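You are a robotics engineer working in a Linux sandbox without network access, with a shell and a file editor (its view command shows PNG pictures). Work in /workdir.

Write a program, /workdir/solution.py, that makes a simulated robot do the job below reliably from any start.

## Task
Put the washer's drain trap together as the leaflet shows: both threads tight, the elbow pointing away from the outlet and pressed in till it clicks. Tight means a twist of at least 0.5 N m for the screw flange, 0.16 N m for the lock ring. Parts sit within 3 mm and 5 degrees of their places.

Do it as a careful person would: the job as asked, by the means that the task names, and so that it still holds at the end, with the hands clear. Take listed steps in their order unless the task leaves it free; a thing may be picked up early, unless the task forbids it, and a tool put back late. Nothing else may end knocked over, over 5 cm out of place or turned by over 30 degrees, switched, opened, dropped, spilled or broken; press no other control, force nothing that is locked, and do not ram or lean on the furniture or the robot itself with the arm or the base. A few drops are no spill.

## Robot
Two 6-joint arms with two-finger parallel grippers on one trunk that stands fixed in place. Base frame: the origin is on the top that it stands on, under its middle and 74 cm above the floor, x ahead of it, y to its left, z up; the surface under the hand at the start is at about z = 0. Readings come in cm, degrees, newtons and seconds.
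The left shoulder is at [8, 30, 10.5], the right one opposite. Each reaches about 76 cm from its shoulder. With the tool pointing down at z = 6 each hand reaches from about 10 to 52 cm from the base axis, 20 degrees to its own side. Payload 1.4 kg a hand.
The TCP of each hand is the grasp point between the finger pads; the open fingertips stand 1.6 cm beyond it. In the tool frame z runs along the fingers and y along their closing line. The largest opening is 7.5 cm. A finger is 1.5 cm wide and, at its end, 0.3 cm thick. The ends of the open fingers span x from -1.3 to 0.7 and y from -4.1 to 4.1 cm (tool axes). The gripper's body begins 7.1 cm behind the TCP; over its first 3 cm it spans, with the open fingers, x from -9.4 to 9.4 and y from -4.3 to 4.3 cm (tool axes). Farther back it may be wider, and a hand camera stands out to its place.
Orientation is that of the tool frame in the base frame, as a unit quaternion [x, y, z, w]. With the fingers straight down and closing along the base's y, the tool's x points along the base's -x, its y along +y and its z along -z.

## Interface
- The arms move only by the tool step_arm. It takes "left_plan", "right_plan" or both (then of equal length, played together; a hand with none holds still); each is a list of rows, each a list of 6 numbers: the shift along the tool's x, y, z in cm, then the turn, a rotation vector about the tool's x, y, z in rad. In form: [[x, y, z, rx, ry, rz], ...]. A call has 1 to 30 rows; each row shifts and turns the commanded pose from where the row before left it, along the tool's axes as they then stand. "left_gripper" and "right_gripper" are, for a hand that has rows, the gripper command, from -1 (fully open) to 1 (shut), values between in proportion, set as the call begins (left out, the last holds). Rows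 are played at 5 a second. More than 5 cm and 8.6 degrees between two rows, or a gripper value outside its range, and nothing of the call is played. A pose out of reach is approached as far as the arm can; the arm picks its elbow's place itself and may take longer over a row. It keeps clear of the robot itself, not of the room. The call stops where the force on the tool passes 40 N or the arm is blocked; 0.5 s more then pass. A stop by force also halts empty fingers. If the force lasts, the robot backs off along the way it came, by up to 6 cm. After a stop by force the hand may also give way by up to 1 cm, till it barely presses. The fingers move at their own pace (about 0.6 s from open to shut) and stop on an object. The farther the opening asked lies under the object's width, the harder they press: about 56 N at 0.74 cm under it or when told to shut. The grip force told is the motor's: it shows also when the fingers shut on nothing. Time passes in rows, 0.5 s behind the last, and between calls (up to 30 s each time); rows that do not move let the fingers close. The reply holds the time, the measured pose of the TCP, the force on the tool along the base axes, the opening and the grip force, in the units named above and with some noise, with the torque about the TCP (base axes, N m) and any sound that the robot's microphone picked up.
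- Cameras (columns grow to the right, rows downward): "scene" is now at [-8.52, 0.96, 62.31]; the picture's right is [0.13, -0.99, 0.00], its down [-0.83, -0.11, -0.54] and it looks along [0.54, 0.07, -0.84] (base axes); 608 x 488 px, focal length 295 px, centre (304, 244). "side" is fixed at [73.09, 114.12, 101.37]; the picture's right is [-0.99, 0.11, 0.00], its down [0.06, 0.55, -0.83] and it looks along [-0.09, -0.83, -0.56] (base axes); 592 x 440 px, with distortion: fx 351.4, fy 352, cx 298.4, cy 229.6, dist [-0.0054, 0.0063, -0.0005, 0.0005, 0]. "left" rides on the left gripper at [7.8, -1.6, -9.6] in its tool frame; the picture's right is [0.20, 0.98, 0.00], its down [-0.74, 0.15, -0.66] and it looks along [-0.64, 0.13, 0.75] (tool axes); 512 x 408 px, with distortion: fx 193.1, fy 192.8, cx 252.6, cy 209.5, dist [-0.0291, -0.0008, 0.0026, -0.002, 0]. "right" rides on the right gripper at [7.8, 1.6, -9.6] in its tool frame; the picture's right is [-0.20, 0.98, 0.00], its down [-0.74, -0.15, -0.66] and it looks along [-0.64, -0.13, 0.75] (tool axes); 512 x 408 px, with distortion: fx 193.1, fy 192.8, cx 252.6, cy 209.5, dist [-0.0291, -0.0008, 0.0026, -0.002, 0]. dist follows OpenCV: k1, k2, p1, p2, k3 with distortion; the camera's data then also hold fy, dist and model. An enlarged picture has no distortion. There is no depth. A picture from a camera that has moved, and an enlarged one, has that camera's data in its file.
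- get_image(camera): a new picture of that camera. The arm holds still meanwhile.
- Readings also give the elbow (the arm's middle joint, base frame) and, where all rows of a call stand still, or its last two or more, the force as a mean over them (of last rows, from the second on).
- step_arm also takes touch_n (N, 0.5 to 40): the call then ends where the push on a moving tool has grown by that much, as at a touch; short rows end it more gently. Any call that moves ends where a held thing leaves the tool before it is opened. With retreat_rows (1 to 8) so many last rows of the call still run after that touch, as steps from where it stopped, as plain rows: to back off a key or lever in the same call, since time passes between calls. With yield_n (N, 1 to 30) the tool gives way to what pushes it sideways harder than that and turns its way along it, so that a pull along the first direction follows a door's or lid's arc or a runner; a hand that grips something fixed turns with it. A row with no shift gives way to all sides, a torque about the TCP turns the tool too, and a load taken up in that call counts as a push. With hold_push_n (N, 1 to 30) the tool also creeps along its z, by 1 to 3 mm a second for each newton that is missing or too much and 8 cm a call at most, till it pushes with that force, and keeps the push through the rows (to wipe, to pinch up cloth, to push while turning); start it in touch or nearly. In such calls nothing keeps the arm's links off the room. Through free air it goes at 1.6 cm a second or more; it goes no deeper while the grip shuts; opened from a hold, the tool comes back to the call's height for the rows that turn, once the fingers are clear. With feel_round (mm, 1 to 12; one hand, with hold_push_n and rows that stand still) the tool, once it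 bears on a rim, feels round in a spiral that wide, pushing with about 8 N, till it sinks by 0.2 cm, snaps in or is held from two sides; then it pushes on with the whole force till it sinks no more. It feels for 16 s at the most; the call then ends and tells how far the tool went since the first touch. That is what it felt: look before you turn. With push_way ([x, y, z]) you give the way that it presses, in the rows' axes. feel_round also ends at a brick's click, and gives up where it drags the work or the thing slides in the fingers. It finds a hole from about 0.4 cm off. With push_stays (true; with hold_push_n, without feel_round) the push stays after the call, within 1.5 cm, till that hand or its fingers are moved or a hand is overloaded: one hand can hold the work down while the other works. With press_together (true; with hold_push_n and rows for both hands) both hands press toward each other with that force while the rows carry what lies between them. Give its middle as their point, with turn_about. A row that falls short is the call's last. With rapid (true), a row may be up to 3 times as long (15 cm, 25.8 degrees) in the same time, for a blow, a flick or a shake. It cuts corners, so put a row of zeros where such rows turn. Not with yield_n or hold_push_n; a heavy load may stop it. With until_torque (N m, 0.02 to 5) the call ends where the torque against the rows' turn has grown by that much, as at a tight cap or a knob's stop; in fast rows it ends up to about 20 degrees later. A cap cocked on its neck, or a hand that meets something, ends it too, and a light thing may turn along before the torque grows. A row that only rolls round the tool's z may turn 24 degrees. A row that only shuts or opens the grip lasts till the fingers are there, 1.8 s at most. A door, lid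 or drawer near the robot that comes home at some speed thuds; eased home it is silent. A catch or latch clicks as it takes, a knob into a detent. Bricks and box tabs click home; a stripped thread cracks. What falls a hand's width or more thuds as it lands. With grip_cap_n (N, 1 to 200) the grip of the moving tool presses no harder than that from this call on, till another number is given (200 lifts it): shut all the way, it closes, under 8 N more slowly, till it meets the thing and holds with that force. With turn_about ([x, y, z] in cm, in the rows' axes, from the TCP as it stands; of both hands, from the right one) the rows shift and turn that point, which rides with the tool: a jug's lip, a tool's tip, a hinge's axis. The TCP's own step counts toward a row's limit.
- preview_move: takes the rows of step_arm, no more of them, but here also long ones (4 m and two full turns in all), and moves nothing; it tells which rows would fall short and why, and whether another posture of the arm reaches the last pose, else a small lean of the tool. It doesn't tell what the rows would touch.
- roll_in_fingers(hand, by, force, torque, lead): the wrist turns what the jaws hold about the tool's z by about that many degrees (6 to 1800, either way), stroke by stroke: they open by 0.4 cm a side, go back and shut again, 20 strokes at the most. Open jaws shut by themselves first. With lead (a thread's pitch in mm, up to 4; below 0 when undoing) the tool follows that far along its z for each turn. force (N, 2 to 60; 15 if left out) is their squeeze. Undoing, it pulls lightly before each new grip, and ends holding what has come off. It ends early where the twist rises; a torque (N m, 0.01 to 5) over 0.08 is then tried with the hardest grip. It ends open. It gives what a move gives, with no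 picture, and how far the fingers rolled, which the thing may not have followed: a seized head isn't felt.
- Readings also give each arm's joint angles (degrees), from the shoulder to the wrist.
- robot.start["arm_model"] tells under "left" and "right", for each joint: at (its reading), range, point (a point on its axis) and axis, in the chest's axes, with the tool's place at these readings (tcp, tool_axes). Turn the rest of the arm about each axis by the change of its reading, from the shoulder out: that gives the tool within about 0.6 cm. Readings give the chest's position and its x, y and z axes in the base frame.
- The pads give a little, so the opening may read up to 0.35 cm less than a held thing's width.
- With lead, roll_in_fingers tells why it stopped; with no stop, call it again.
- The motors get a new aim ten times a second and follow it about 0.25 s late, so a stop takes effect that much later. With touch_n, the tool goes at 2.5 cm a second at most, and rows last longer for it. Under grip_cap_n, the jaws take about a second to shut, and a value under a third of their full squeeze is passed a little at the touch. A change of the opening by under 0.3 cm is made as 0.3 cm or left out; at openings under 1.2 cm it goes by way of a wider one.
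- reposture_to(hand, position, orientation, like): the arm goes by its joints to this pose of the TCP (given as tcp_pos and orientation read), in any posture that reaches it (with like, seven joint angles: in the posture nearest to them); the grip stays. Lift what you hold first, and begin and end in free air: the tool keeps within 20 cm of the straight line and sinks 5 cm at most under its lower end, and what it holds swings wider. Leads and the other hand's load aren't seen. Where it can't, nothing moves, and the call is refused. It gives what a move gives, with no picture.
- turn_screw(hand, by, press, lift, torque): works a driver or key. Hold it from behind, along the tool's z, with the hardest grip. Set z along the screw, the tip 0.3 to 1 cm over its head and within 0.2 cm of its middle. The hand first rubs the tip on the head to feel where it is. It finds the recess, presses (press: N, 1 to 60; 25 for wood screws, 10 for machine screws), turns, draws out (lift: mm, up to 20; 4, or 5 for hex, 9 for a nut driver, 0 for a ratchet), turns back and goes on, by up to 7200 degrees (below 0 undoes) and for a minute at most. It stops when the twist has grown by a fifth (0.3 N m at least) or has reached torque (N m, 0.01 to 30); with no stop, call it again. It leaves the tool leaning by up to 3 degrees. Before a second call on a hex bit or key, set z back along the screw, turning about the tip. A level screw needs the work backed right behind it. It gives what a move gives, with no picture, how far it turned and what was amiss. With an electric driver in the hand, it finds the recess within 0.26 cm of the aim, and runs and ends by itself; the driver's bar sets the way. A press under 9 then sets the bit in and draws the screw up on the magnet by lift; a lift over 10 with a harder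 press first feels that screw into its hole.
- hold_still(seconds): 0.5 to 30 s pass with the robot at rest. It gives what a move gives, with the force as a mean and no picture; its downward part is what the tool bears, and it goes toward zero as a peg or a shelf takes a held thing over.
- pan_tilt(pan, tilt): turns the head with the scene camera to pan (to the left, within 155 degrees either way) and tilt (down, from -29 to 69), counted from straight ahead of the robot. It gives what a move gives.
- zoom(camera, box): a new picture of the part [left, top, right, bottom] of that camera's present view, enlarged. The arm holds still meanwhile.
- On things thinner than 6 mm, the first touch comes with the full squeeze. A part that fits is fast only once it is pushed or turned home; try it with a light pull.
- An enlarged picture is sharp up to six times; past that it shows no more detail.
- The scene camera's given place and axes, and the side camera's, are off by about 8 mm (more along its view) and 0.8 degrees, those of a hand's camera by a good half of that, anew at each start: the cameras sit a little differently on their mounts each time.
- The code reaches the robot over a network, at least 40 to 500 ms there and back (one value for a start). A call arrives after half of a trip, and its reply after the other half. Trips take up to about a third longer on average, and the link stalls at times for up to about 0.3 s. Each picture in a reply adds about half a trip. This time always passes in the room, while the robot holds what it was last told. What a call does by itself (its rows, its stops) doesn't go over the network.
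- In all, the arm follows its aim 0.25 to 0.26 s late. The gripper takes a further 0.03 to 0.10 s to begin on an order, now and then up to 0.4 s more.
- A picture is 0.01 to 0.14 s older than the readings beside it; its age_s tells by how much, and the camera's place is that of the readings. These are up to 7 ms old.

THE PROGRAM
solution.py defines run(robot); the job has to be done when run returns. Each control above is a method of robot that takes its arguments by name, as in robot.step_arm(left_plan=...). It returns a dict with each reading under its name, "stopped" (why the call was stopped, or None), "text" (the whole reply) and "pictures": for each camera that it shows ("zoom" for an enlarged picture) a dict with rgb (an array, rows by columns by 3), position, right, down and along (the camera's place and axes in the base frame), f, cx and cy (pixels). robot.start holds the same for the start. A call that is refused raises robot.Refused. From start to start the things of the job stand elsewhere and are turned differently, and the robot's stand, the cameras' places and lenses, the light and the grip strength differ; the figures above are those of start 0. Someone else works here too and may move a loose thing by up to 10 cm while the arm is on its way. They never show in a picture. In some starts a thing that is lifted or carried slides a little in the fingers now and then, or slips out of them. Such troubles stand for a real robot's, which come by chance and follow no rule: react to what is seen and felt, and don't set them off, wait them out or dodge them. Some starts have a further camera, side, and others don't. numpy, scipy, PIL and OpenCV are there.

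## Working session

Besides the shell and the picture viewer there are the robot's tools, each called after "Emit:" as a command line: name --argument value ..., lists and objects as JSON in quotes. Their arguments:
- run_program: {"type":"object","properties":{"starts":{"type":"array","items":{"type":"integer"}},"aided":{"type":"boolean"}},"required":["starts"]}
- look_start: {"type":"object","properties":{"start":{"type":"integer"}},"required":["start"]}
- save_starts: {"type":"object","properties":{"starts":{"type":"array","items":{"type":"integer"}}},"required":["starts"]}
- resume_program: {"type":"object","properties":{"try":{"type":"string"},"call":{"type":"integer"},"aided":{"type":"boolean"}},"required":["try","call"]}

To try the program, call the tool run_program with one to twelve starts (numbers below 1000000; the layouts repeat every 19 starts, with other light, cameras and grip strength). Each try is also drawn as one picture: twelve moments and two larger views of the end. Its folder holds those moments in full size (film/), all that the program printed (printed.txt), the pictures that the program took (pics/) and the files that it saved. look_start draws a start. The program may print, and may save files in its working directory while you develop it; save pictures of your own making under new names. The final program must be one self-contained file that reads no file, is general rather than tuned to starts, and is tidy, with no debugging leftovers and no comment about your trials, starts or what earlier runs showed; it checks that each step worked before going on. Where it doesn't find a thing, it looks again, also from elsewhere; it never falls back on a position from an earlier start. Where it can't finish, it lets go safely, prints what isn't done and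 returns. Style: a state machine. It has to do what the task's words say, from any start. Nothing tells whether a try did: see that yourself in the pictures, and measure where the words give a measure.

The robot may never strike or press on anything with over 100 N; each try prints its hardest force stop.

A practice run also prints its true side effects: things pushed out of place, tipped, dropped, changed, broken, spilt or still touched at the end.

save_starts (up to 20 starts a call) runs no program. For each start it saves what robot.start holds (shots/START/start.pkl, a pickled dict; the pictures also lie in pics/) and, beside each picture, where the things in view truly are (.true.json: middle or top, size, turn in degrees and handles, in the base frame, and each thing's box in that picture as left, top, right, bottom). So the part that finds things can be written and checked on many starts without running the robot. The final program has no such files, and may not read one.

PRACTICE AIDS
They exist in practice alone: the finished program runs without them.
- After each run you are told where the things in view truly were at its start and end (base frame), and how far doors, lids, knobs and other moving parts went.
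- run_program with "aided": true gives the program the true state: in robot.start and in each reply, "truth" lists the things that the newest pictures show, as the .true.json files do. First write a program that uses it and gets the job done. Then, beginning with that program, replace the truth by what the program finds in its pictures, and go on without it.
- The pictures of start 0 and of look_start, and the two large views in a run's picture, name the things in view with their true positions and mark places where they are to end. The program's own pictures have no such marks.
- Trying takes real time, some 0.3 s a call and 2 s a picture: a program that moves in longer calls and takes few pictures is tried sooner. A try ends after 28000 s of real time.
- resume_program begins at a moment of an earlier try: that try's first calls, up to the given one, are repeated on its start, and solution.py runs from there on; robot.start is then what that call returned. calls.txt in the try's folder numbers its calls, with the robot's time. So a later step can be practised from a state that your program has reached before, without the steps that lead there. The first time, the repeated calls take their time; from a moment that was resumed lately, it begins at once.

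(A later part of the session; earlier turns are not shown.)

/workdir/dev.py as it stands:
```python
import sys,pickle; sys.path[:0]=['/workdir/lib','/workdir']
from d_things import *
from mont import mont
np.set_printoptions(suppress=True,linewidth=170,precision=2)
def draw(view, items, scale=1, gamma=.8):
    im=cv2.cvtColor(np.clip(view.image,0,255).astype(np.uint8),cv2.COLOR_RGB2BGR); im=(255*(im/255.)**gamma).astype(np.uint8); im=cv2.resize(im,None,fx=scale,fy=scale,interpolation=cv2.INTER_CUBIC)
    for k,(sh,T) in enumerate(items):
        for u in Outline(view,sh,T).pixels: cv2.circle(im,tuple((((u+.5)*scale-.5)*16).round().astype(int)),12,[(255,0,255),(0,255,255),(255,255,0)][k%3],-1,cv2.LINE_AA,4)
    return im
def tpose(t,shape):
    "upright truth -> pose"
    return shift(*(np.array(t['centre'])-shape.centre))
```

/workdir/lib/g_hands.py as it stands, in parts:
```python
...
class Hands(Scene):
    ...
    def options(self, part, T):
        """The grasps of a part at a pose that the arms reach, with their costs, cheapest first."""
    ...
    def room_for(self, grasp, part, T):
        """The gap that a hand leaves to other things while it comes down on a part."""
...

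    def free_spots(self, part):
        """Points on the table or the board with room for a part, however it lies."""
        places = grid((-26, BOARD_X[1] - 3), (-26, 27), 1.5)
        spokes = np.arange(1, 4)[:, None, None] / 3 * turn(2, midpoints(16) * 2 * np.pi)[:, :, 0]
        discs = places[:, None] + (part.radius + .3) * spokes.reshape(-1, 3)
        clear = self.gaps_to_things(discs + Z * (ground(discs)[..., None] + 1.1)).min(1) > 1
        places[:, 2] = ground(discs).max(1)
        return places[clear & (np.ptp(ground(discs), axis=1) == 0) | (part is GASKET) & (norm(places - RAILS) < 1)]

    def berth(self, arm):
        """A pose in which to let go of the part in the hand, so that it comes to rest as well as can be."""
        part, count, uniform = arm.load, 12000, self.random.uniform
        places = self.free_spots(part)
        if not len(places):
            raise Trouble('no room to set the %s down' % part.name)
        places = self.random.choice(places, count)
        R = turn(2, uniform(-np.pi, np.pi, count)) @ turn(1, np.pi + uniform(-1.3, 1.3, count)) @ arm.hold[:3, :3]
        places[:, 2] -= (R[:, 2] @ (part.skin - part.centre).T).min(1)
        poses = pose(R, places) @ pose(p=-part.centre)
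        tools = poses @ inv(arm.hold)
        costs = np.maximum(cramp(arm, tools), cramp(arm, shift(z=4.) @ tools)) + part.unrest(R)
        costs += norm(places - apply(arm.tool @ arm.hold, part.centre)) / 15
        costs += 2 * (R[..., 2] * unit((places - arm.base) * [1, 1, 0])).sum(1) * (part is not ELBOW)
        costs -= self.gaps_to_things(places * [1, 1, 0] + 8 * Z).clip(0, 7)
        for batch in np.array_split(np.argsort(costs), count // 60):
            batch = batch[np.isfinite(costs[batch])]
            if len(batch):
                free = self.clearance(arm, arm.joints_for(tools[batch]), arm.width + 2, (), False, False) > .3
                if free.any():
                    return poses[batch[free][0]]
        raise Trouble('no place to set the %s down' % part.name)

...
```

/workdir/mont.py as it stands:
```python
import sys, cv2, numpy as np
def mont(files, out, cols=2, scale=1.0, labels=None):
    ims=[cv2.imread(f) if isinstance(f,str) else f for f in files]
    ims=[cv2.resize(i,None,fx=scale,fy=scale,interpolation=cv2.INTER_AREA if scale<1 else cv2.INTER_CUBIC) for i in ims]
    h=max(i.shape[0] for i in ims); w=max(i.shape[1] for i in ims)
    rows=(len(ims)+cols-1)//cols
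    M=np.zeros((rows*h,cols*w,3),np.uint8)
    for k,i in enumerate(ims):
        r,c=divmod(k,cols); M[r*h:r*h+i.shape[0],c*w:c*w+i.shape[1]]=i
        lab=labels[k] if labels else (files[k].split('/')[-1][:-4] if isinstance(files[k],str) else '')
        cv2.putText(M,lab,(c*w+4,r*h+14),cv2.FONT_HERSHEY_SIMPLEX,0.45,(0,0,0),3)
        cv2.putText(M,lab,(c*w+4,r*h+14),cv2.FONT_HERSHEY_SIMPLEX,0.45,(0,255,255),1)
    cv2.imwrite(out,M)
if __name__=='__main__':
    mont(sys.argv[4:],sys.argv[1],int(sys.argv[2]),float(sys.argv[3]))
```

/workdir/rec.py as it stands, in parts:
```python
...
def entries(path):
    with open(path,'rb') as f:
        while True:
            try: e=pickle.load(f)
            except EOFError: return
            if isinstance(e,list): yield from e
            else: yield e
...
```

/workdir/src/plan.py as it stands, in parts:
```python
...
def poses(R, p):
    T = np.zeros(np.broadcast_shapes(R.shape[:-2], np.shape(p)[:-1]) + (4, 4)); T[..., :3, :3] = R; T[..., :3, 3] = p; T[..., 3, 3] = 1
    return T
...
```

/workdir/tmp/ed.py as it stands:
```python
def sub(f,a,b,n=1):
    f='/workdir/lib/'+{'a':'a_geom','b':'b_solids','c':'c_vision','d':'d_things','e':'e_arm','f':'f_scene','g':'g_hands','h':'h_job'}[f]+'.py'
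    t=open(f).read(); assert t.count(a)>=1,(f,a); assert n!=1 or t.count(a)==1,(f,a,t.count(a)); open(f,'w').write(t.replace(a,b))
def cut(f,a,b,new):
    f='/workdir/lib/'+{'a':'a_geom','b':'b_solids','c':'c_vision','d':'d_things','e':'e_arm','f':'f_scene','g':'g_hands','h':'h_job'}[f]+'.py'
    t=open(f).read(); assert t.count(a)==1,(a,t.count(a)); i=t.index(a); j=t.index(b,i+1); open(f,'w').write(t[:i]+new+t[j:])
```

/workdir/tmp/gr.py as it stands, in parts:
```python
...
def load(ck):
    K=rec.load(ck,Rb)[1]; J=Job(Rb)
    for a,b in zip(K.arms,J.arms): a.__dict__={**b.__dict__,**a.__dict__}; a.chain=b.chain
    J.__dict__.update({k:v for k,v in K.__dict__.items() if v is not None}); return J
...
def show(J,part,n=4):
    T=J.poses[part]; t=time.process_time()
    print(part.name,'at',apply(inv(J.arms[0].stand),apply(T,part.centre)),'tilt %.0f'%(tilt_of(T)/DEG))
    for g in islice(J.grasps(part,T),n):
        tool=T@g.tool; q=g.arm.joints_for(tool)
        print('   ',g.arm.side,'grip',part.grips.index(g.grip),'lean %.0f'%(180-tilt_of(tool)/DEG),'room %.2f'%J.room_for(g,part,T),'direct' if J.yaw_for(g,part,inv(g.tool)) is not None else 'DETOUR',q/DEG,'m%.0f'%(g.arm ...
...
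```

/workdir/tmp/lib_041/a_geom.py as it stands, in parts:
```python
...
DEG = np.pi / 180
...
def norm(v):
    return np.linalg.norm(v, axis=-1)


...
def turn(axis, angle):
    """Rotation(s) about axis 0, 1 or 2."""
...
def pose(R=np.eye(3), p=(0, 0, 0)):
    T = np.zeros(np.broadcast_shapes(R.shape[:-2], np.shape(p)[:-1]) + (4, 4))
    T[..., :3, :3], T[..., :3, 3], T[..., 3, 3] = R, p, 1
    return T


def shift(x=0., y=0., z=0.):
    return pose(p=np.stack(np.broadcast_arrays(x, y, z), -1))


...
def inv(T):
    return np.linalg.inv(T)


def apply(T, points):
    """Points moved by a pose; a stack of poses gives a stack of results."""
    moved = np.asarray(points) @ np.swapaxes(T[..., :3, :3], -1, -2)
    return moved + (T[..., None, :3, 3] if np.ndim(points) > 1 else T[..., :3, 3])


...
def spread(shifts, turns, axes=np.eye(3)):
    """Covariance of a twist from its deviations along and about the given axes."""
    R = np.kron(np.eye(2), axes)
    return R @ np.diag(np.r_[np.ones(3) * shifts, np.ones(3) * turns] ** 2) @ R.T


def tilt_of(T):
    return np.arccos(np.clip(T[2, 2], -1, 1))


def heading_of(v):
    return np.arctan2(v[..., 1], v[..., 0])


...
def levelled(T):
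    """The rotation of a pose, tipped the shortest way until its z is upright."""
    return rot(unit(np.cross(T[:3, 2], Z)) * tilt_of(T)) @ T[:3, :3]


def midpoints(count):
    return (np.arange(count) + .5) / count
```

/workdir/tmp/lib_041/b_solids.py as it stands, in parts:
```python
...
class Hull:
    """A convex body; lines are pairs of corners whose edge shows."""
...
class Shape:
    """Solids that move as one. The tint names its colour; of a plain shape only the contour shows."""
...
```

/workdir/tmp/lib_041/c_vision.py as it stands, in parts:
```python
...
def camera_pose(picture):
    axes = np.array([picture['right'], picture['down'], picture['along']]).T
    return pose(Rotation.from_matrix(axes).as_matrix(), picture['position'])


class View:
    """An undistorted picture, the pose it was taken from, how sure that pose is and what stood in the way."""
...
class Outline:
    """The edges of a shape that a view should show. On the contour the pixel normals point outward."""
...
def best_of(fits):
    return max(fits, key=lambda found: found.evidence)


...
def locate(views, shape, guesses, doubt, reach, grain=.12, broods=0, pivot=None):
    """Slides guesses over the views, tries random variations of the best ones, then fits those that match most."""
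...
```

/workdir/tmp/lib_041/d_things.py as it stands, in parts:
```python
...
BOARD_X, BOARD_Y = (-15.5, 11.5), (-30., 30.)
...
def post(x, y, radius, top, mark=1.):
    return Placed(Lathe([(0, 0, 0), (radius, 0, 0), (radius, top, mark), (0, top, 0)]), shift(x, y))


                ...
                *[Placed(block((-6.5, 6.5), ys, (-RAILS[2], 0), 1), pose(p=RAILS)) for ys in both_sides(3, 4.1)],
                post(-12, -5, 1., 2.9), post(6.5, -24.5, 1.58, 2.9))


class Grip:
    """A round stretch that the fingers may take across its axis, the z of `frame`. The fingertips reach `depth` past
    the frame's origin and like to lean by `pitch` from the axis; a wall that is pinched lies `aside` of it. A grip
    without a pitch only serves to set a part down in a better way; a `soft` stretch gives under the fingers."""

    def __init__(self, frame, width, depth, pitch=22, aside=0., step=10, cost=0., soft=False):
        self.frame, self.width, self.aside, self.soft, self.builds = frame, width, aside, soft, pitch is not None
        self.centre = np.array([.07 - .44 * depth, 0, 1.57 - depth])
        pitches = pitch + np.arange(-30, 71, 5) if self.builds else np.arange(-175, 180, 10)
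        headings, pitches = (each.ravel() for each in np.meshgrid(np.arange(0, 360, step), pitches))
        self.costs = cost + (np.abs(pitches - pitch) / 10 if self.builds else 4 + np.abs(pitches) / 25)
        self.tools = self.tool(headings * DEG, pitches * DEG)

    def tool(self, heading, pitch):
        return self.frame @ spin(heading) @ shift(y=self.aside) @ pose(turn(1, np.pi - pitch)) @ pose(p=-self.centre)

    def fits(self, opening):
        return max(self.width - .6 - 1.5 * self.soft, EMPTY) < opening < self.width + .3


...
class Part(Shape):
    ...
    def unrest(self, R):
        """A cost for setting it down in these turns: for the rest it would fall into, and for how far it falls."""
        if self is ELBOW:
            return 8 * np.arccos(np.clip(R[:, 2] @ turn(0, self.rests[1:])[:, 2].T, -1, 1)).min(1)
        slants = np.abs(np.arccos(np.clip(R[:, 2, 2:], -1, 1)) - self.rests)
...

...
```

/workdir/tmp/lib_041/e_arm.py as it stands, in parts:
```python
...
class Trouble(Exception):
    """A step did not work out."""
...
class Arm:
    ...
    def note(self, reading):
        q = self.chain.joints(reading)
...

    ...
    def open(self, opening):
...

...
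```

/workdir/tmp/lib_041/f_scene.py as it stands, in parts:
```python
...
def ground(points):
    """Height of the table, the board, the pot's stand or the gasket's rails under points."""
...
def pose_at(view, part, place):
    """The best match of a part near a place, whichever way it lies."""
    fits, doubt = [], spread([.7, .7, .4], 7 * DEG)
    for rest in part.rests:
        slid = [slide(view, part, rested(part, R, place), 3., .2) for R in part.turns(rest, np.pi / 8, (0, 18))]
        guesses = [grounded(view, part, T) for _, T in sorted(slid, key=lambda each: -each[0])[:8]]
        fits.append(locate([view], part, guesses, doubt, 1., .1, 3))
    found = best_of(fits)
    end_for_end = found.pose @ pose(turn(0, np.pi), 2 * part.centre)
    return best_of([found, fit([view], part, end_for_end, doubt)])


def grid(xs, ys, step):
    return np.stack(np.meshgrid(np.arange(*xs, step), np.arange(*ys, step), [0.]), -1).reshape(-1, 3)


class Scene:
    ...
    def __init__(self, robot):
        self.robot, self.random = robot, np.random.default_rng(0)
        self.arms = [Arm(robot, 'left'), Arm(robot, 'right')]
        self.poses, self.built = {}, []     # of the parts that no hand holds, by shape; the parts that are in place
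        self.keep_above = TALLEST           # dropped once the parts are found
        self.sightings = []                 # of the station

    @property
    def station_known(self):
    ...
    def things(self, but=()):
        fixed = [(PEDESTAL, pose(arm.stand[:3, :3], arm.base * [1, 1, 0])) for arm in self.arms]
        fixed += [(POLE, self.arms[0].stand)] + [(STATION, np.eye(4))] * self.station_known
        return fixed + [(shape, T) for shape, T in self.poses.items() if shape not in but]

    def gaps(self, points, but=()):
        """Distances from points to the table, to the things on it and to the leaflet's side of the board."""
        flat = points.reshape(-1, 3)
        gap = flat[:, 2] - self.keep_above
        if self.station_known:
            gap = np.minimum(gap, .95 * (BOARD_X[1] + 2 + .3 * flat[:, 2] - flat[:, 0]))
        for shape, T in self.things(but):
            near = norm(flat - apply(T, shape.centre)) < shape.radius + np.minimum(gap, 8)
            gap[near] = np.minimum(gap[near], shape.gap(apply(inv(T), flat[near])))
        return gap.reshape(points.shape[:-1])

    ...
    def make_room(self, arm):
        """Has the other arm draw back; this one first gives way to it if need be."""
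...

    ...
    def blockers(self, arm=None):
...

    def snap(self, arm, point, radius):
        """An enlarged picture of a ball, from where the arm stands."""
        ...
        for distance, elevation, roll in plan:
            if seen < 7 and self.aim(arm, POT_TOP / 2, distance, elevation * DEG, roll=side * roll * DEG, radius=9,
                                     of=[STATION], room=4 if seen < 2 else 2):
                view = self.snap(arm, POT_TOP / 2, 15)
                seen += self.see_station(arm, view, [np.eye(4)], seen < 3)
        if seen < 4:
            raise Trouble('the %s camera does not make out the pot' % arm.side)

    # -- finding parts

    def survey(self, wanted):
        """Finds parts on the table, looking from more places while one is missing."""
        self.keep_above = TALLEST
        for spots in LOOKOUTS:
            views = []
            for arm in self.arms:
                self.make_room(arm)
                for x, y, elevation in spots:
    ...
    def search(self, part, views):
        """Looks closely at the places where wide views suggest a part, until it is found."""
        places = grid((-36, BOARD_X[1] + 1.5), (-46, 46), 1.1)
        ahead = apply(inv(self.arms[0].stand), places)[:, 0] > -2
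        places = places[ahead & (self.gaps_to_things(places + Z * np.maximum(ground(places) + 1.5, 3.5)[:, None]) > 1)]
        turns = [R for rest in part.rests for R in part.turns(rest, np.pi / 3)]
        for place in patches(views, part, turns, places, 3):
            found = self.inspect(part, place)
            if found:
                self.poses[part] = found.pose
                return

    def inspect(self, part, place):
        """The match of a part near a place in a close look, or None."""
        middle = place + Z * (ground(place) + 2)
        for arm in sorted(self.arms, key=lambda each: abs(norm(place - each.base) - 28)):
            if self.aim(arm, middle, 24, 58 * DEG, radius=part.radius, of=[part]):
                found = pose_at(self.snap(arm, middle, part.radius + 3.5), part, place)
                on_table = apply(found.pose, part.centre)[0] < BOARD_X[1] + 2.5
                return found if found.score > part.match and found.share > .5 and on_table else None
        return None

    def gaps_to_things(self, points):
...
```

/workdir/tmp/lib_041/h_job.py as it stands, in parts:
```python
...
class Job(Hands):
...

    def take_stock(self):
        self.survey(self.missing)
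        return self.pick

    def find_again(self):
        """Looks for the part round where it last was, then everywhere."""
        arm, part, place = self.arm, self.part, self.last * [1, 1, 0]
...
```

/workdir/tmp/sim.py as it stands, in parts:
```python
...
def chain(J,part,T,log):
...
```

```bash
cd /workdir; grep "fit elbow" runs/041_start14/out.txt | head -8 | cut -c1-190; ls runs/041_start14/dbg | grep elbow | head -8; for r in 040_start27 037_start33 041_start8 037_start27; do echo $r; grep "fit elbow" runs/$r/out.txt | head -7 | cut -c1-190; done; python mont.py tmp/m.png 3 1.0 $(ls runs/041_start14/dbg/*elbow* | head -6)
```

```text
  #69 fit elbow v1 s0.51 e23 sh1.00 (-10.67 -5.00 1.61 t20.2@-171 y-90) c[-11.69  -7.29   4.3 ] from(-10.72 -5.26 1.31 t18.0@180 y-90) TRUE [-12.   -7.2   3.9] t3 y-90.0
  #69 fit elbow v1 s0.27 e3 sh1.00 (-7.16 -4.92 3.55 t78.0@177 y-91) c[-10.18  -6.9    4.24] from(-7.27 -4.71 3.50 t79.0@180 y-90) TRUE [-12.   -7.2   3.9] t3 y-90.0
  #69 fit elbow v1 s0.28 e3 sh0.94 (-15.22 -2.55 2.20 t77.9@-1 y-90) c[-12.33  -4.74   2.8 ] from(-15.69 -2.07 2.28 t79.0@-0 y-90) TRUE [-12.   -7.2   3.9] t3 y-90.0
  #455 fit elbow v1 s0.40 e19 sh0.96 (-10.58 -4.87 1.62 t20.6@-172 y-91) c[-11.64  -7.15   4.3 ] from(-10.67 -5.00 1.61 t20.2@-171 y-90) TRUE [-12.   -7.2   3.9] t3 y-90.0
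  #457 fit elbow v1 s0.36 e15 sh0.93 (-10.51 -4.85 1.60 t22.2@-171 y-91) c[-11.62  -7.15   4.23] from(-10.58 -4.87 1.62 t20.6@-172 y-91) TRUE [-12.   -7.2   3.9] t3 y-90.0
  #466 fit elbow v1 s0.33 e12 sh0.98 (-10.74 -4.96 4.68 t23.0@176 y-95) c[-12.07  -7.01   7.41] from(-10.63 -4.82 4.81 t21.7@-171 y-90) TRUE [-12.1  -6.5   7.3] t5 y-95.0
  #466 fit elbow v1 s0.33 e12 sh0.98 (-10.74 -4.95 4.69 t23.2@177 y-95) c[-12.08  -7.01   7.42] from(-10.63 -4.82 4.81 t21.7@-171 y-90) TRUE [-12.1  -6.5   7.3] t5 y-95.0
  #475 fit elbow v1 s0.27 e2 sh1.00 (-17.37 -9.73 0.75 t23.2@-94 y-10) c[-15.35 -11.25   3.4 ] from(-18.34 -10.31 0.41 t18.0@-90 y0) TRUE [-14.8  -9.6   2.1] t76 y2.0
0069_017_elbow_0.jpg
0069_018_elbow_0.jpg
0069_019_elbow_0.jpg
0455_189_elbow_0.jpg
0457_190_elbow_0.jpg
0466_191_elbow_0.jpg
0466_192_elbow_0.jpg
0475_193_elbow_0.jpg
040_start27
  #73 fit elbow v1 s0.48 e21 sh0.99 (-10.48 -5.01 1.47 t19.2@-171 y-90) c[-11.46  -7.29   4.18] from(-10.76 -2.79 1.31 t18.0@-120 y-90) TRUE [-12.   -7.2   3.9] t3 y-90.0
  #73 fit elbow v1 s0.30 e5 sh0.93 (-6.79 -3.60 1.91 t77.1@178 y-87) c[-9.75 -5.61  2.75] from(-6.12 -3.49 2.28 t79.0@180 y-90) TRUE [-12.   -7.2   3.9] t3 y-90.0
  #73 fit elbow v1 s0.28 e4 sh1.00 (-15.65 -4.14 3.66 t83.5@5 y-69) c[-12.45  -5.92   3.41] from(-15.39 -3.30 3.57 t87.9@1 y-74) TRUE [-12.   -7.2   3.9] t3 y-90.0
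  #642 fit elbow v1 s0.39 e18 sh0.98 (-10.52 -4.79 1.58 t20.3@-164 y-91) c[-11.52  -7.19   4.17] from(-10.48 -5.01 1.47 t19.2@-171 y-90) TRUE [-12.   -7.3   3.8] t6 y-90.0
  #644 fit elbow v1 s0.30 e7 sh0.94 (-10.47 -4.83 1.52 t20.5@-163 y-91) c[-11.46  -7.26   4.09] from(-10.52 -4.79 1.58 t20.3@-164 y-91) TRUE [-12.   -7.3   3.8] t6 y-90.0
  #644 fit elbow v1 s0.30 e7 sh0.95 (-10.45 -4.83 1.50 t20.6@-163 y-91) c[-11.45  -7.25   4.08] from(-10.52 -4.79 1.58 t20.3@-164 y-91) TRUE [-12.   -7.3   3.8] t6 y-90.0
  #653 fit elbow v1 s0.27 e3 sh0.96 (-10.35 -4.74 4.75 t20.5@172 y-94) c[-11.55  -6.71   7.6 ] from(-10.31 -4.58 5.05 t20.5@-162 y-91) TRUE [-12.   -6.7   7.6] t3 y-95.0
037_start33
  #69 fit elbow v1 s0.23 e-2 sh1.00 (9.52 -11.82 1.31 t15.5@-69 y-107) c[  9.15 -14.55   3.74] from(6.88 -14.23 1.31 t18.0@-172 y-23) TRUE [-12.   -7.2   3.9] t3 y-90.0
  #69 fit elbow v1 s0.25 e0 sh1.00 (9.61 -12.06 4.21 t116.2@-157 y-67) c[  7.96 -15.07   2.91] from(9.99 -12.12 4.30 t115.0@-157 y-67) TRUE [-12.   -7.2   3.9] t3 y-90.0
  #69 fit elbow v1 s0.29 e4 sh1.00 (7.72 -17.77 2.63 t96.0@114 y21) c[  8.47 -14.18   2.44] from(8.17 -17.76 2.96 t97.0@112 y23) TRUE [-12.   -7.2   3.9] t3 y-90.0
  #71 fit elbow v1 s0.54 e28 sh1.00 (-11.97 -4.97 1.30 t2.7@-90 y-90) c[-11.97  -7.25   4.18] from(-11.95 -4.97 0.90 t0.0@0 y-90) TRUE [-12.   -7.2   3.9] t3 y-90.0
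  #71 fit elbow v1 s0.26 e2 sh0.98 (-7.45 -2.21 2.99 t96.7@-178 y-88) c[-10.35  -4.43   2.66] from(-7.03 -3.18 2.28 t79.0@180 y-90) TRUE [-12.   -7.2   3.9] t3 y-90.0
  #71 fit elbow v1 s0.24 e-1 sh0.94 (-11.54 -9.94 3.34 t88.0@87 y12) c[-9.34 -7.03  2.9 ] from(-7.46 -8.12 4.30 t115.0@180 y90) TRUE [-12.   -7.2   3.9] t3 y-90.0
  #478 fit elbow v1 s0.46 e27 sh1.00 (-12.11 -4.81 1.37 t5.6@-100 y-90) c[-12.16  -7.22   4.13] from(-11.97 -4.97 1.30 t2.7@-90 y-90) TRUE [-12.   -7.3   3.8] t6 y-90.0
041_start8
  #71 fit elbow v1 s0.52 e26 sh1.00 (-11.91 -5.47 1.06 t2.4@27 y-93) c[-11.89  -7.55   4.09] from(-11.74 -5.55 0.90 t0.0@0 y-90) TRUE [-12.   -7.2   3.9] t3 y-90.0
  #71 fit elbow v1 s0.28 e3 sh1.00 (-7.33 -5.63 4.31 t77.0@178 y-91) c[-10.29  -7.69   5.01] from(-7.10 -5.82 4.20 t79.0@180 y-90) TRUE [-12.   -7.2   3.9] t3 y-90.0
  #71 fit elbow v1 s0.25 e0 sh1.00 (-13.28 -4.87 3.55 t107.1@-23 y-131) c[-11.26  -7.93   3.31] from(-13.08 -5.48 3.30 t105.6@-26 y-132) TRUE [-12.   -7.2   3.9] t3 y-90.0
  #473 fit elbow v1 s0.40 e19 sh1.00 (-11.97 -4.96 1.21 t3.2@-89 y-90) c[-11.98  -7.26   4.07] from(-11.91 -5.47 1.06 t2.4@27 y-93) TRUE [-12.   -7.3   3.9] t3 y-90.0
  #475 fit elbow v1 s0.36 e15 sh1.00 (-11.92 -4.87 1.09 t3.3@-96 y-90) c[-11.95  -7.18   3.95] from(-11.97 -4.96 1.21 t3.2@-89 y-90) TRUE [-12.   -7.3   3.9] t3 y-90.0
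  #488 fit elbow v1 s0.38 e21 sh0.91 (-12.15 -5.04 4.45 t3.0@-94 y-90) c[-12.16  -7.33   7.32] from(-12.05 -4.97 4.49 t3.1@-92 y-90) TRUE [-12.2  -7.4   7.3] t3 y-90.0
  #497 fit elbow v1 s0.26 e1 sh1.00 (-8.00 -7.65 2.24 t16.3@142 y-117) c[-9.64 -9.01  5.23] from(-9.73 -5.88 1.31 t18.0@-60 y-90) TRUE [-9.2 -8.7  2.7] t66 y-105.0
037_start27
  #73 fit elbow v1 s0.48 e21 sh0.99 (-10.48 -5.00 1.48 t19.1@-171 y-90) c[-11.44  -7.28   4.19] from(-10.77 -2.79 1.31 t18.0@-120 y-90) TRUE [-12.   -7.2   3.9] t3 y-90.0
  #73 fit elbow v1 s0.29 e5 sh0.93 (-6.77 -3.57 1.96 t78.1@178 y-87) c[-9.73 -5.6   2.76] from(-6.12 -3.49 2.28 t79.0@180 y-90) TRUE [-12.   -7.2   3.9] t3 y-90.0
  #73 fit elbow v1 s0.29 e5 sh0.96 (-15.20 -3.52 2.35 t73.0@-2 y-94) c[-12.44  -5.74   3.3 ] from(-6.45 -8.12 4.93 t105.7@-177 y109) TRUE [-12.   -7.2   3.9] t3 y-90.0
```

View /workdir/tmp/m.png

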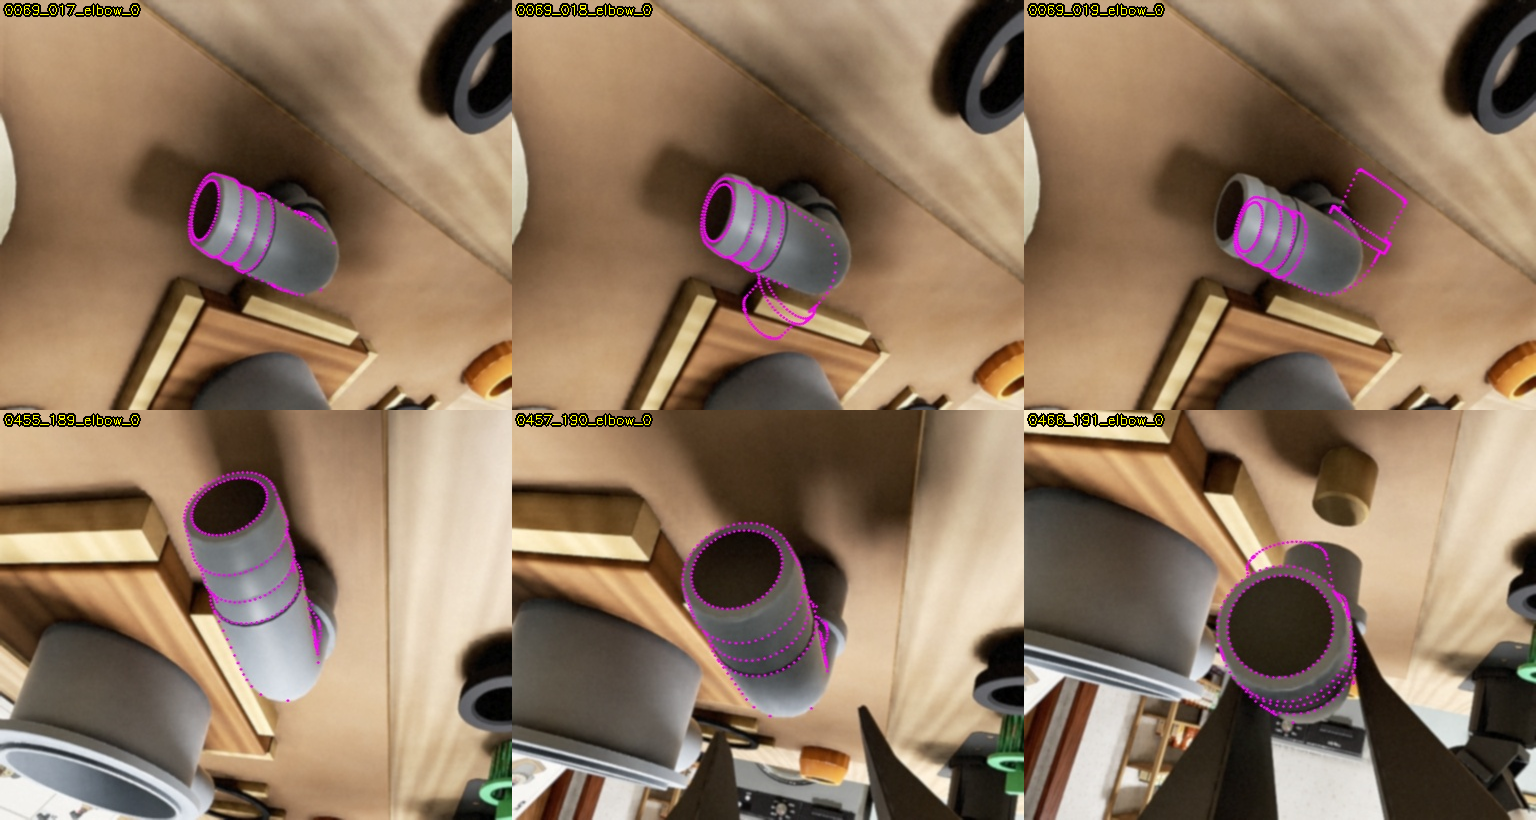

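```bash
cd /workdir/tmp; cat > q1.py <<'E'
from gr import *
Refused=KeyError
for ck in ['../runs/041_start9/ck_0695_elbow_pick.pkl','../runs/041_start14/ck_0572_gasket_pick.pkl']+glob.glob('../runs/041_start11/ck_*gasket_pick.pkl')[:0]:
    J=load(ck); part=[p for p in PARTS if p.name in ck][0]; T=J.poses[part]
    print(ck,{p.name:(apply(t,p.centre),int(tilt_of(t)/DEG)) for p,t in J.poses.items()},J.arms[0].base,J.arms[1].base)
    op=J.options(part,T); rooms=np.array([J.room_for(g,part,T) for c,g in op]); print(len(op),(rooms>.1).sum(),(rooms>-.1).sum(),rooms.max())
    show(J,part)
E
python q1.py; cd ..; grep -n -B3 "no way to take the gasket" runs/041_start{1,4,11,14}/out.txt | grep -v "==\|fit station" | cut -c1-200 | head -40
```

```text
../runs/041_start9/ck_0695_elbow_pick.pkl {'cup': (array([-10.9,  14.7,   3.8]), 0), 'pipe': (array([ -0.2, -16.9,   5.6]), 0), 'flange': (array([ -8.1, -22.9,   3.2]), 0), 'gasket': (array([-23.1, -15.1,   0.2]), 0), 'bush': (array([-12.4, -11.9,   2. ]), 2), 'lock ring': (array([-23.1,   4. ,   1.8]), 0), 'basket': (array([-19.8,  11.6,   1.8]), 82), 'elbow': (array([-19.5,   6.4,   1.8]), 94)} [-30.6  22.8  10.5] [-30.2 -37.2  10.5]
548 0 0 -0.17992195396934607
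elbow at [17.  13.5  1.8] tilt 95
../runs/041_start14/ck_0572_gasket_pick.pkl {'gasket': (array([ 3.5, 20.9,  2.3]), 179), 'basket': (array([-24.2,   7.9,   2.9]), 0), 'lock ring': (array([-8.9, 27.4,  2.6]), 1), 'bush': (array([-21.7,   0.6,   1.1]), 2), 'cup': (array([  3.4, -17. ,   3.6]), 0), 'pipe': (array([-60. ,   0. ,   4.7]), 0), 'elbow': (array([-22.6, -18.6,   2.1]), 97), 'flange': (array([ -6.9, -17.2,   3.2]), 0)} [-26.   23.2  10.5] [-25.8 -36.8  10.5]
runs/041_start1/out.txt-375-  #312 fit gasket v1 s0.68 e49 sh1.00 (5.78 14.46 2.21 t2.1@92 y-0) c[ 5.78 14.48  2.51] from(5.80 14.50 2.10 t0.0@0 y0) TRUE [ 5.8 14.4  2.6] t2 y-84.0
runs/041_start1/out.txt:378:PRINT Setback: no way to take the gasket.
--
runs/041_start1/out.txt-386-  #318 l n6  tool(5.24 16.96 16.11 t160.6@-65 y-54) w4.09 g0 F[ 5.7 -1.9  2. ] M[ 0.06  0.04 -0.05] 
runs/041_start1/out.txt-387-  #319 fit gasket v1 s0.71 e52 sh1.00 (5.82 14.25 2.25 t2.5@94 y0) c[ 5.82 14.26  2.55] from(5.61 14.46 2.10 t0.0@0 y0) TRUE [ 5.8 14.4  2.6] t2 y-84.0
runs/041_start1/out.txt:389:PRINT Setback: no way to take the gasket.
--
runs/041_start1/out.txt-397-  #325 l n10  tool(3.15 16.13 16.14 t165.3@-35 y3) w5.10 g0 F[-5.5  2.4 -3.4] M[ 0.14  0.01 -0.03] 
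runs/041_start1/out.txt-398-  #326 fit gasket v1 s0.65 e46 sh1.00 (5.79 14.49 2.20 t1.9@85 y-0) c[ 5.79 14.5   2.5 ] from(5.80 14.50 2.10 t0.0@0 y0) TRUE [ 5.8 14.4  2.6] t2 y-84.0
runs/041_start1/out.txt:400:PRINT Setback: no way to take the gasket.
--
runs/041_start4/out.txt-531-DROP result pipe z14.1 TRUE [ 15.  -21.1   4.6] t45 y-97.0 -> give_up setbacks 21 calls 310
runs/041_start4/out.txt:533:PRINT Setback: no way to take the gasket.
--
runs/041_start4/out.txt-602-  #532 fit pipe v1 s0.20 e-2 sh1.00 (13.03 -31.07 2.24 t87.6@91 y-179) c[ 12.95 -26.38   2.43] from(12.92 -31.08 2.13 t87.0@90 y180) TRUE [ 15.  -21.1   4.6] t45 y-97.0
runs/041_start4/out.txt-603-  #532 fit pipe v1 s0.19 e-3 sh1.00 (11.31 -20.93 10.88 t168.1@-3 y-118) c[ 12.27 -20.99   6.28] from(11.45 -23.42 10.48 t162.0@45 y-45) TRUE [ 15.  -21.1   4.6] t45 y-97.0
runs/041_start4/out.txt:605:PRINT Setback: no way to take the gasket.
--
runs/041_start11/out.txt-606-  #494 l n3  tool(4.69 19.80 15.23 t169.7@-53 y-16) w3.40 g0 F[-2.1  0.1 -2.8] M[0.08 0.03 0.06] 
runs/041_start11/out.txt-607-  #495 fit gasket v1 s0.38 e14 sh1.00 (1.14 15.93 2.05 t6.9@-114 y-0) c[ 1.13 15.9   2.34] from(1.19 16.01 2.10 t0.0@0 y0) TRUE [ 1.  15.6  1.8] t6 y-74.0
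runs/041_start11/out.txt:609:PRINT Setback: no way to take the gasket.
--
runs/041_start14/out.txt-682-  #572 fit flange v1 s0.14 e-12 sh1.00 (-8.39 -17.90 6.33 t156.8@158 y-112) c[ -9.27 -17.54   4.12] from(-8.72 -17.90 6.25 t154.0@180 y-90) TRUE [ -6.4 -16.7   3.3] t0 y-7
runs/041_start14/out.txt:685:PRINT Setback: no way to take the gasket.
--
runs/041_start14/out.txt-693-  #578 l n6  tool(-0.48 23.31 17.52 t160.2@-1 y-27) w7.51 g0 F[-0.3  0.5  1.7] M[ 0.06  0.1  -0.05] 
runs/041_start14/out.txt-694-  #579 fit gasket v1 s0.69 e45 sh0.91 (3.04 20.62 2.01 t0.5@-65 y0) c[ 3.04 20.61  2.31] from(2.86 20.54 2.10 t0.0@0 y0) TRUE [ 3.4 21.1  2.4] t0 y-90.0
runs/041_start14/out.txt:696:PRINT Setback: no way to take the gasket.Traceback (most recent call last):
  File "/workdir/tmp/q1.py", line 6, in <module>
    op=J.options(part,T); rooms=np.array([J.room_for(g,part,T) for c,g in op]); print(len(op),(rooms>.1).sum(),(rooms>-.1).sum(),rooms.max())
                                                                                                                                 ~~~~~~~~~^^
    return umr_maximum(a, axis, None, out, keepdims, initial, where)
ValueError: zero-size array to reduction operation maximum which has no identity
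```

```bash
cd /workdir/tmp; cat > e1.py <<'E'
from ed import *
# leaflet
sub('d','''                post(-12, -5, 1., 2.9), post(6.5, -24.5, 1.58, 2.9))
''','''                post(*PEG[:2], 1., 2.9), post(6.5, -24.5, 1.58, 2.9))


def tent(width):
    """The leaflet on its stand, with the origin in the middle of its lower edge."""
    corners = [(x, y, z) for y in (-width / 2, width / 2) for x, z in ((0, 0), (9.65, 26.5), (19.3, 0))]
    return Shape(Hull(corners, [(0, 1), (1, 4), (4, 3), (3, 0)]), tint='white')


LEAFLET, FAR_SIDE = tent(42), tent(200)
''')
sub('d','''AWAY = ''','''PEG = np.array([-12., -5., BOARD_TOP])      # the foot of the peg on which the elbow may stand
AWAY = ''')
sub('f','''    found = best_of(fits)
    end_for_end = found.pose @ pose(turn(0, np.pi), 2 * part.centre)
    return best_of([found, fit([view], part, end_for_end, doubt)])
''','''    found = best_of(fits)
    if part is ELBOW and norm(found.pose[:3, 3] - PEG) < 2.2 and tilt_of(found.pose) < 30 * DEG:
        return locate([view], part, [pose(levelled(found.pose), PEG)], spread(.3, 1.5 * DEG), 1., .1)
    end_for_end = found.pose @ pose(turn(0, np.pi), 2 * part.centre)
    return found if part is GASKET else best_of([found, fit([view], part, end_for_end, doubt)])
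''')
sub('f','''        self.sightings = []                 # of the station
''','''        self.sightings = []                 # of the station
        self.leaflet = FAR_SIDE, shift(x=BOARD_X[1] + 2)    # all of that side is taken until it is measured
''')
sub('f','''[(STATION, np.eye(4))] * self.station_known''','''[(STATION, np.eye(4)), self.leaflet] * self.station_known''')
sub('f','''to the table, to the things on it and to the leaflet's side of the board."""''','''to the table and the things on it."""''')
sub('f','''        if self.station_known:
            gap = np.minimum(gap, .95 * (BOARD_X[1] + 2 + .3 * flat[:, 2] - flat[:, 0]))
''','')
sub('f','''    # -- finding parts
''','''    # -- finding things

    def find_leaflet(self, arm):
        """Measures where the leaflet stands behind the board."""
        middle = np.array([BOARD_X[1] + 9, 0, 9])
        if self.aim(arm, middle, 42, 35 * DEG, np.pi, radius=10, of=[FAR_SIDE, STATION]):
            view = self.snap(arm, middle, 40)
            view.blockers.remove(self.leaflet)
            guesses = [pose(turn(2, a * DEG), foot) for a in range(-9, 10, 3)
                       for foot in grid((BOARD_X[1] + 2, BOARD_X[1] + 10), (-10, 11), 1.5)]
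            found = locate([view], LEAFLET, guesses, spread([.6, .6, .1], np.array([.3, 1, 2]) * DEG), 1., .4, 2)
            if found.score > .5 and found.share > .6:
                self.leaflet = LEAFLET, shift(x=-.5) @ found.pose
''')
sub('f','''grid((-36, BOARD_X[1] + 1.5), (-46, 46), 1.1)''','''grid((-36, BOARD_X[1] + 12), (-46, 46), 1.1)''')
sub('f','''                on_table = apply(found.pose, part.centre)[0] < BOARD_X[1] + 2.5
                return found if found.score > part.match and found.share > .5 and on_table else None
''','''                leaflet, T = self.leaflet
                printed = leaflet.gap(apply(inv(T) @ found.pose, part.centre[None]))[0] < -.5
                return found if found.score > part.match and found.share > .5 and not printed else None
''')
sub('h','''    def take_stock(self):
''','''    def take_stock(self):
        for arm in self.arms[::-1]:
            if self.leaflet[0] is not LEAFLET:
                self.make_room(arm)
                self.find_leaflet(arm)
''')
cut('g','''    def free_spots(self, part):''','''        R = turn(2, uniform''','''    def free_spots(self, part):
        """Points on the table or the board, and what share of a part's radius is not free round each."""
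        places = grid((-26, BOARD_X[1] - 3), (-26, 27), 1.5)
        spokes = midpoints(7)[:, None, None] * turn(2, midpoints(16) * 2 * np.pi)[:, :, 0]
        rings = places[:, None, None] + (part.radius + .8) * spokes
        places[:, 2] = ground(places)
        free = self.gaps_to_things(rings + Z * (ground(rings)[..., None] + 1.1)) > 1
        lack = 1 - np.cumprod((free & (ground(rings) == places[:, 2, None, None])).all(2), 1).mean(1)
        if part is GASKET:
            places, lack = np.r_[places, [RAILS]], np.r_[lack, 0]
        return places[lack < .5], lack[lack < .5]

    def berth(self, arm):
        """A pose in which to let go of the part in the hand, so that it comes to rest as well as can be."""
        part, count, uniform = arm.load, 12000, self.random.uniform
        places, lack = self.free_spots(part)
        if not len(places):
            raise Trouble('no room to set the %s down' % part.name)
        picks = self.random.choice(len(places), count, p=.01 ** lack / (.01 ** lack).sum())
        places, lack = places[picks], lack[picks]
''')
sub('g','''+ part.unrest(R)
''','''+ part.unrest(R) + 25 * lack
''')
sub('g','''False, False) > .3
                if free.any():''','''False, False) > .3
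                free &= self.gaps_to_things(apply(poses[batch], part.skin[::3]) + .5 * Z).min(1) > .3
                if free.any():''')
E
python e1.py; cd ..; grep -n "def apply" -A4 lib/a_geom.py; grep -n "def spread" -A8 lib/a_geom.py; grep -n "def levelled" -A6 lib/a_geom.py; cat droptest.py
```

```text
65:def apply(T, points):
66-    """Points moved by a pose; a stack of poses gives a stack of results."""
67-    moved = np.asarray(points) @ np.swapaxes(T[..., :3, :3], -1, -2)
68-    return moved + (T[..., None, :3, 3] if np.ndim(points) > 1 else T[..., :3, 3])
69-
94:def spread(shifts, turns, axes=np.eye(3)):
95-    """Covariance of a twist from its deviations along and about the given axes."""
96-    R = np.kron(np.eye(2), axes)
97-    return R @ np.diag(np.r_[np.ones(3) * shifts, np.ones(3) * turns] ** 2) @ R.T
98-
99-
100-def tilt_of(T):
101-    return np.arccos(np.clip(T[2, 2], -1, 1))
102-
112:def levelled(T):
113-    """The rotation of a pose, tipped the shortest way until its z is upright."""
114-    return rot(unit(np.cross(T[:3, 2], Z)) * tilt_of(T)) @ T[:3, :3]
115-
116-
117-def midpoints(count):
118-    return (np.arange(count) + .5) / count
import sys; sys.path.insert(0,'/workdir')
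from harness import *
import harness
def run(robot):
    J,s=begin(robot); rng=np.random.default_rng(number())
    s=drive(J,s,lambda J,s:s==J.pick)
    order=[0,3,1,6,5,4,7,2,0,3]; r=number()%4; order=order[:2]+list(np.roll(order[2:8],r))+order[8:]
    for k in order:
        if time.time()-harness.T0>3000: break
        J.built=PARTS[:k]; J.begin_part(); part=PARTS[k]; J.faults=[]
        for p in J.built: J.poses.setdefault(p,shift(-60,0,0))
        done=lambda J,s: s in (J.give_up,J.align) or len(J.built)!=k
        s=drive(J,J.pick,lambda J,s:s==J.carry or done(J,s))
        if s!=J.carry: say('DROP',part.name,'not picked'); continue
        arm=J.arm; yaw=J.yaw_for(J.grasp,part,arm.hold); J.yaw=yaw or 0.
        try:
            way=None if yaw is None else J.route(arm,arm.joints_for(J.tool_for(part.entry+2)))
            w=arm.width+1.3; f=rng.uniform(-.1,.4)
            if way is None or f<0: arm.open(w)
            else:
                path=np.concatenate([np.linspace(a,b,int(norm(arm.tool_at(a)[:3,3]-arm.tool_at(b)[:3,3])/1.5+np.abs(a-b).max()/.12)+2)[1:] for a,b in zip([arm.q,*way],way)])
                n=int(f*len(path))
                if n: arm.follow(path[:n])
                arm.follow(path[n:n+4],opening=min(w,7.5))
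        except Trouble as e: say('DROP trouble',e)
        z=(arm.tool@arm.hold)[2,3]; J.last,arm.load=arm.tool[:3,3],None; c0=calls(); J.setbacks=1
        say('DROP start',part.name,'z%.1f'%z,J.last)
        s=drive(J,J.recover,lambda J,s:s in (J.pick,J.check) or done(J,s)); t=truth(part)
        s=drive(J,s,done)
        say('DROP result',part.name,'z%.1f'%z,t,'->',s and s.__name__,'setbacks',J.setbacks,'calls',calls()-c0)
        J.built=PARTS[:k]; J.placed=False
        if J.arm.load:
            J.setbacks=10; drive(J,J.set_down,lambda J,s:s in (J.pick,J.check,J.give_up,J.align))
        if J.arm.load: J.release(J.arm,J.arm.tool@J.arm.hold)
    end()
```

```bash
cd /workdir/tmp; cat > e2.py <<'E'
from ed import *
cut('d','''def tent(width):''','''class Grip:''','''def prism(width, section):
    """A body along y whose first side is marked."""
    corners = [(x, y, z) for x, z in section for y in (-width / 2, width / 2)]
    return Hull(corners, [(0, 1), (0, 2), (1, 3), (2, 3)])


# The leaflet on its stand, and all that lies behind its face; the origin is in the middle of its lower edge.
LEAFLET = Shape(prism(42, [(0, 0), (9.65, 26.5), (19.3, 0)]), tint='white')
FAR_SIDE = Shape(prism(200, [(0, 0), (9.65, 26.5), (50, 26.5), (50, 0)]))


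''')
E
python e2.py; cat > q2.py <<'E'
from gr import *
import dev,json
Refused=KeyError
out=[]
for run in sys.argv[1:]:
    s=int(run.split('start')[1])%19
    th={}
    for g in glob.glob('../shots/%d/pics/*.true.json'%s):
        d=json.load(open(g)); d=d if isinstance(d,list) else d.get('things',d)
        for t in d: th[t['name']]=t
    B=np.array(th['trap board']['centre'])*[1,1,0]+[2,0,0]; t=th['trap leaflet']
    TT=pose(turn(2,(t['yaw']+90)*DEG),(np.array(t['centre'])-B)*[1,1,0])@shift(x=-9.65)
    ck=glob.glob('../runs/%s/ck_*take_stock.pkl'%run)[0]; J=load(ck); best=None
    for i,e in enumerate(rec.entries('../runs/%s/log.pkl'%run)):
        if i>75: break
        if e[0]=='zoom':
            arm=J.arms[e[1]['camera']=='right']; p=e[2]['pictures']['zoom']; arm.note(camera_pose(p)@inv(arm.given_mount)); arm.command=arm.chain.tool(arm.q)
            v=View(p,arm.tool@arm.mount,LOOSE_SLACK,[b for b in J.blockers() if b[0] is not FAR_SIDE],arm.cast)
            sh=Outline(v,LEAFLET,TT).share
            if i>12 and(best is None or sh>best[0]): best=sh,v,i
    view=best[1]; t0=time.process_time()
    guesses = [pose(turn(2, a * DEG), foot) for a in range(-9, 10, 3) for foot in grid((BOARD_X[1] + 2, BOARD_X[1] + 10), (-10, 11), 1.5)]
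    f = locate([view], LEAFLET, guesses, spread([.6, .6, .1], np.array([.3, 1, 2]) * DEG), 1., .4, 2)
    print(run,best[2],'share %.2f score %.2f'%(f.share,f.score),f.pose[:3,3],'%.1f'%(heading_of(f.pose[:3,0])/DEG),'true',TT[:3,3],t['yaw']+90,'cpu %.1f'%(time.process_time()-t0))
    cv2.imwrite('lf_%s.jpg'%run,dev.draw(view,[(LEAFLET,f.pose)])); out.append('lf_%s.jpg'%run)
E
python q2.py 041_start{1,3,4,7,11,14}; cd ..; python mont.py tmp/m.png 3 0.9 tmp/lf_041*.jpg
```

```text
041_start1 13 share 0.81 score 0.39 [15.05 -7.79  0.03] 1.3 true [14.55 -7.9   0.  ] 0.0 cpu 1.7
041_start3 43 share 0.44 score 0.17 [19.36  9.51 -0.04] 9.2 true [15.55  7.8   0.  ] 0.0 cpu 1.4
041_start4 13 share 0.81 score 0.35 [16.03 -7.16  0.  ] 2.6 true [16.06 -7.94  0.  ] 2.0 cpu 1.5
041_start7 13 share 0.80 score 0.17 [19.71 -4.5   0.02] 6.2 true [19.25 -4.1   0.  ] 0.0 cpu 1.4
041_start11 13 share 0.86 score 0.44 [18.74 -4.46 -0.01] -8.7 true [18.17 -4.19  0.  ] -9.0 cpu 1.5
041_start14 53 share 0.85 score 0.56 [18.68  7.45  0.04] -5.1 true [19.    7.91  0.  ] -6.0 cpu 1.6
```

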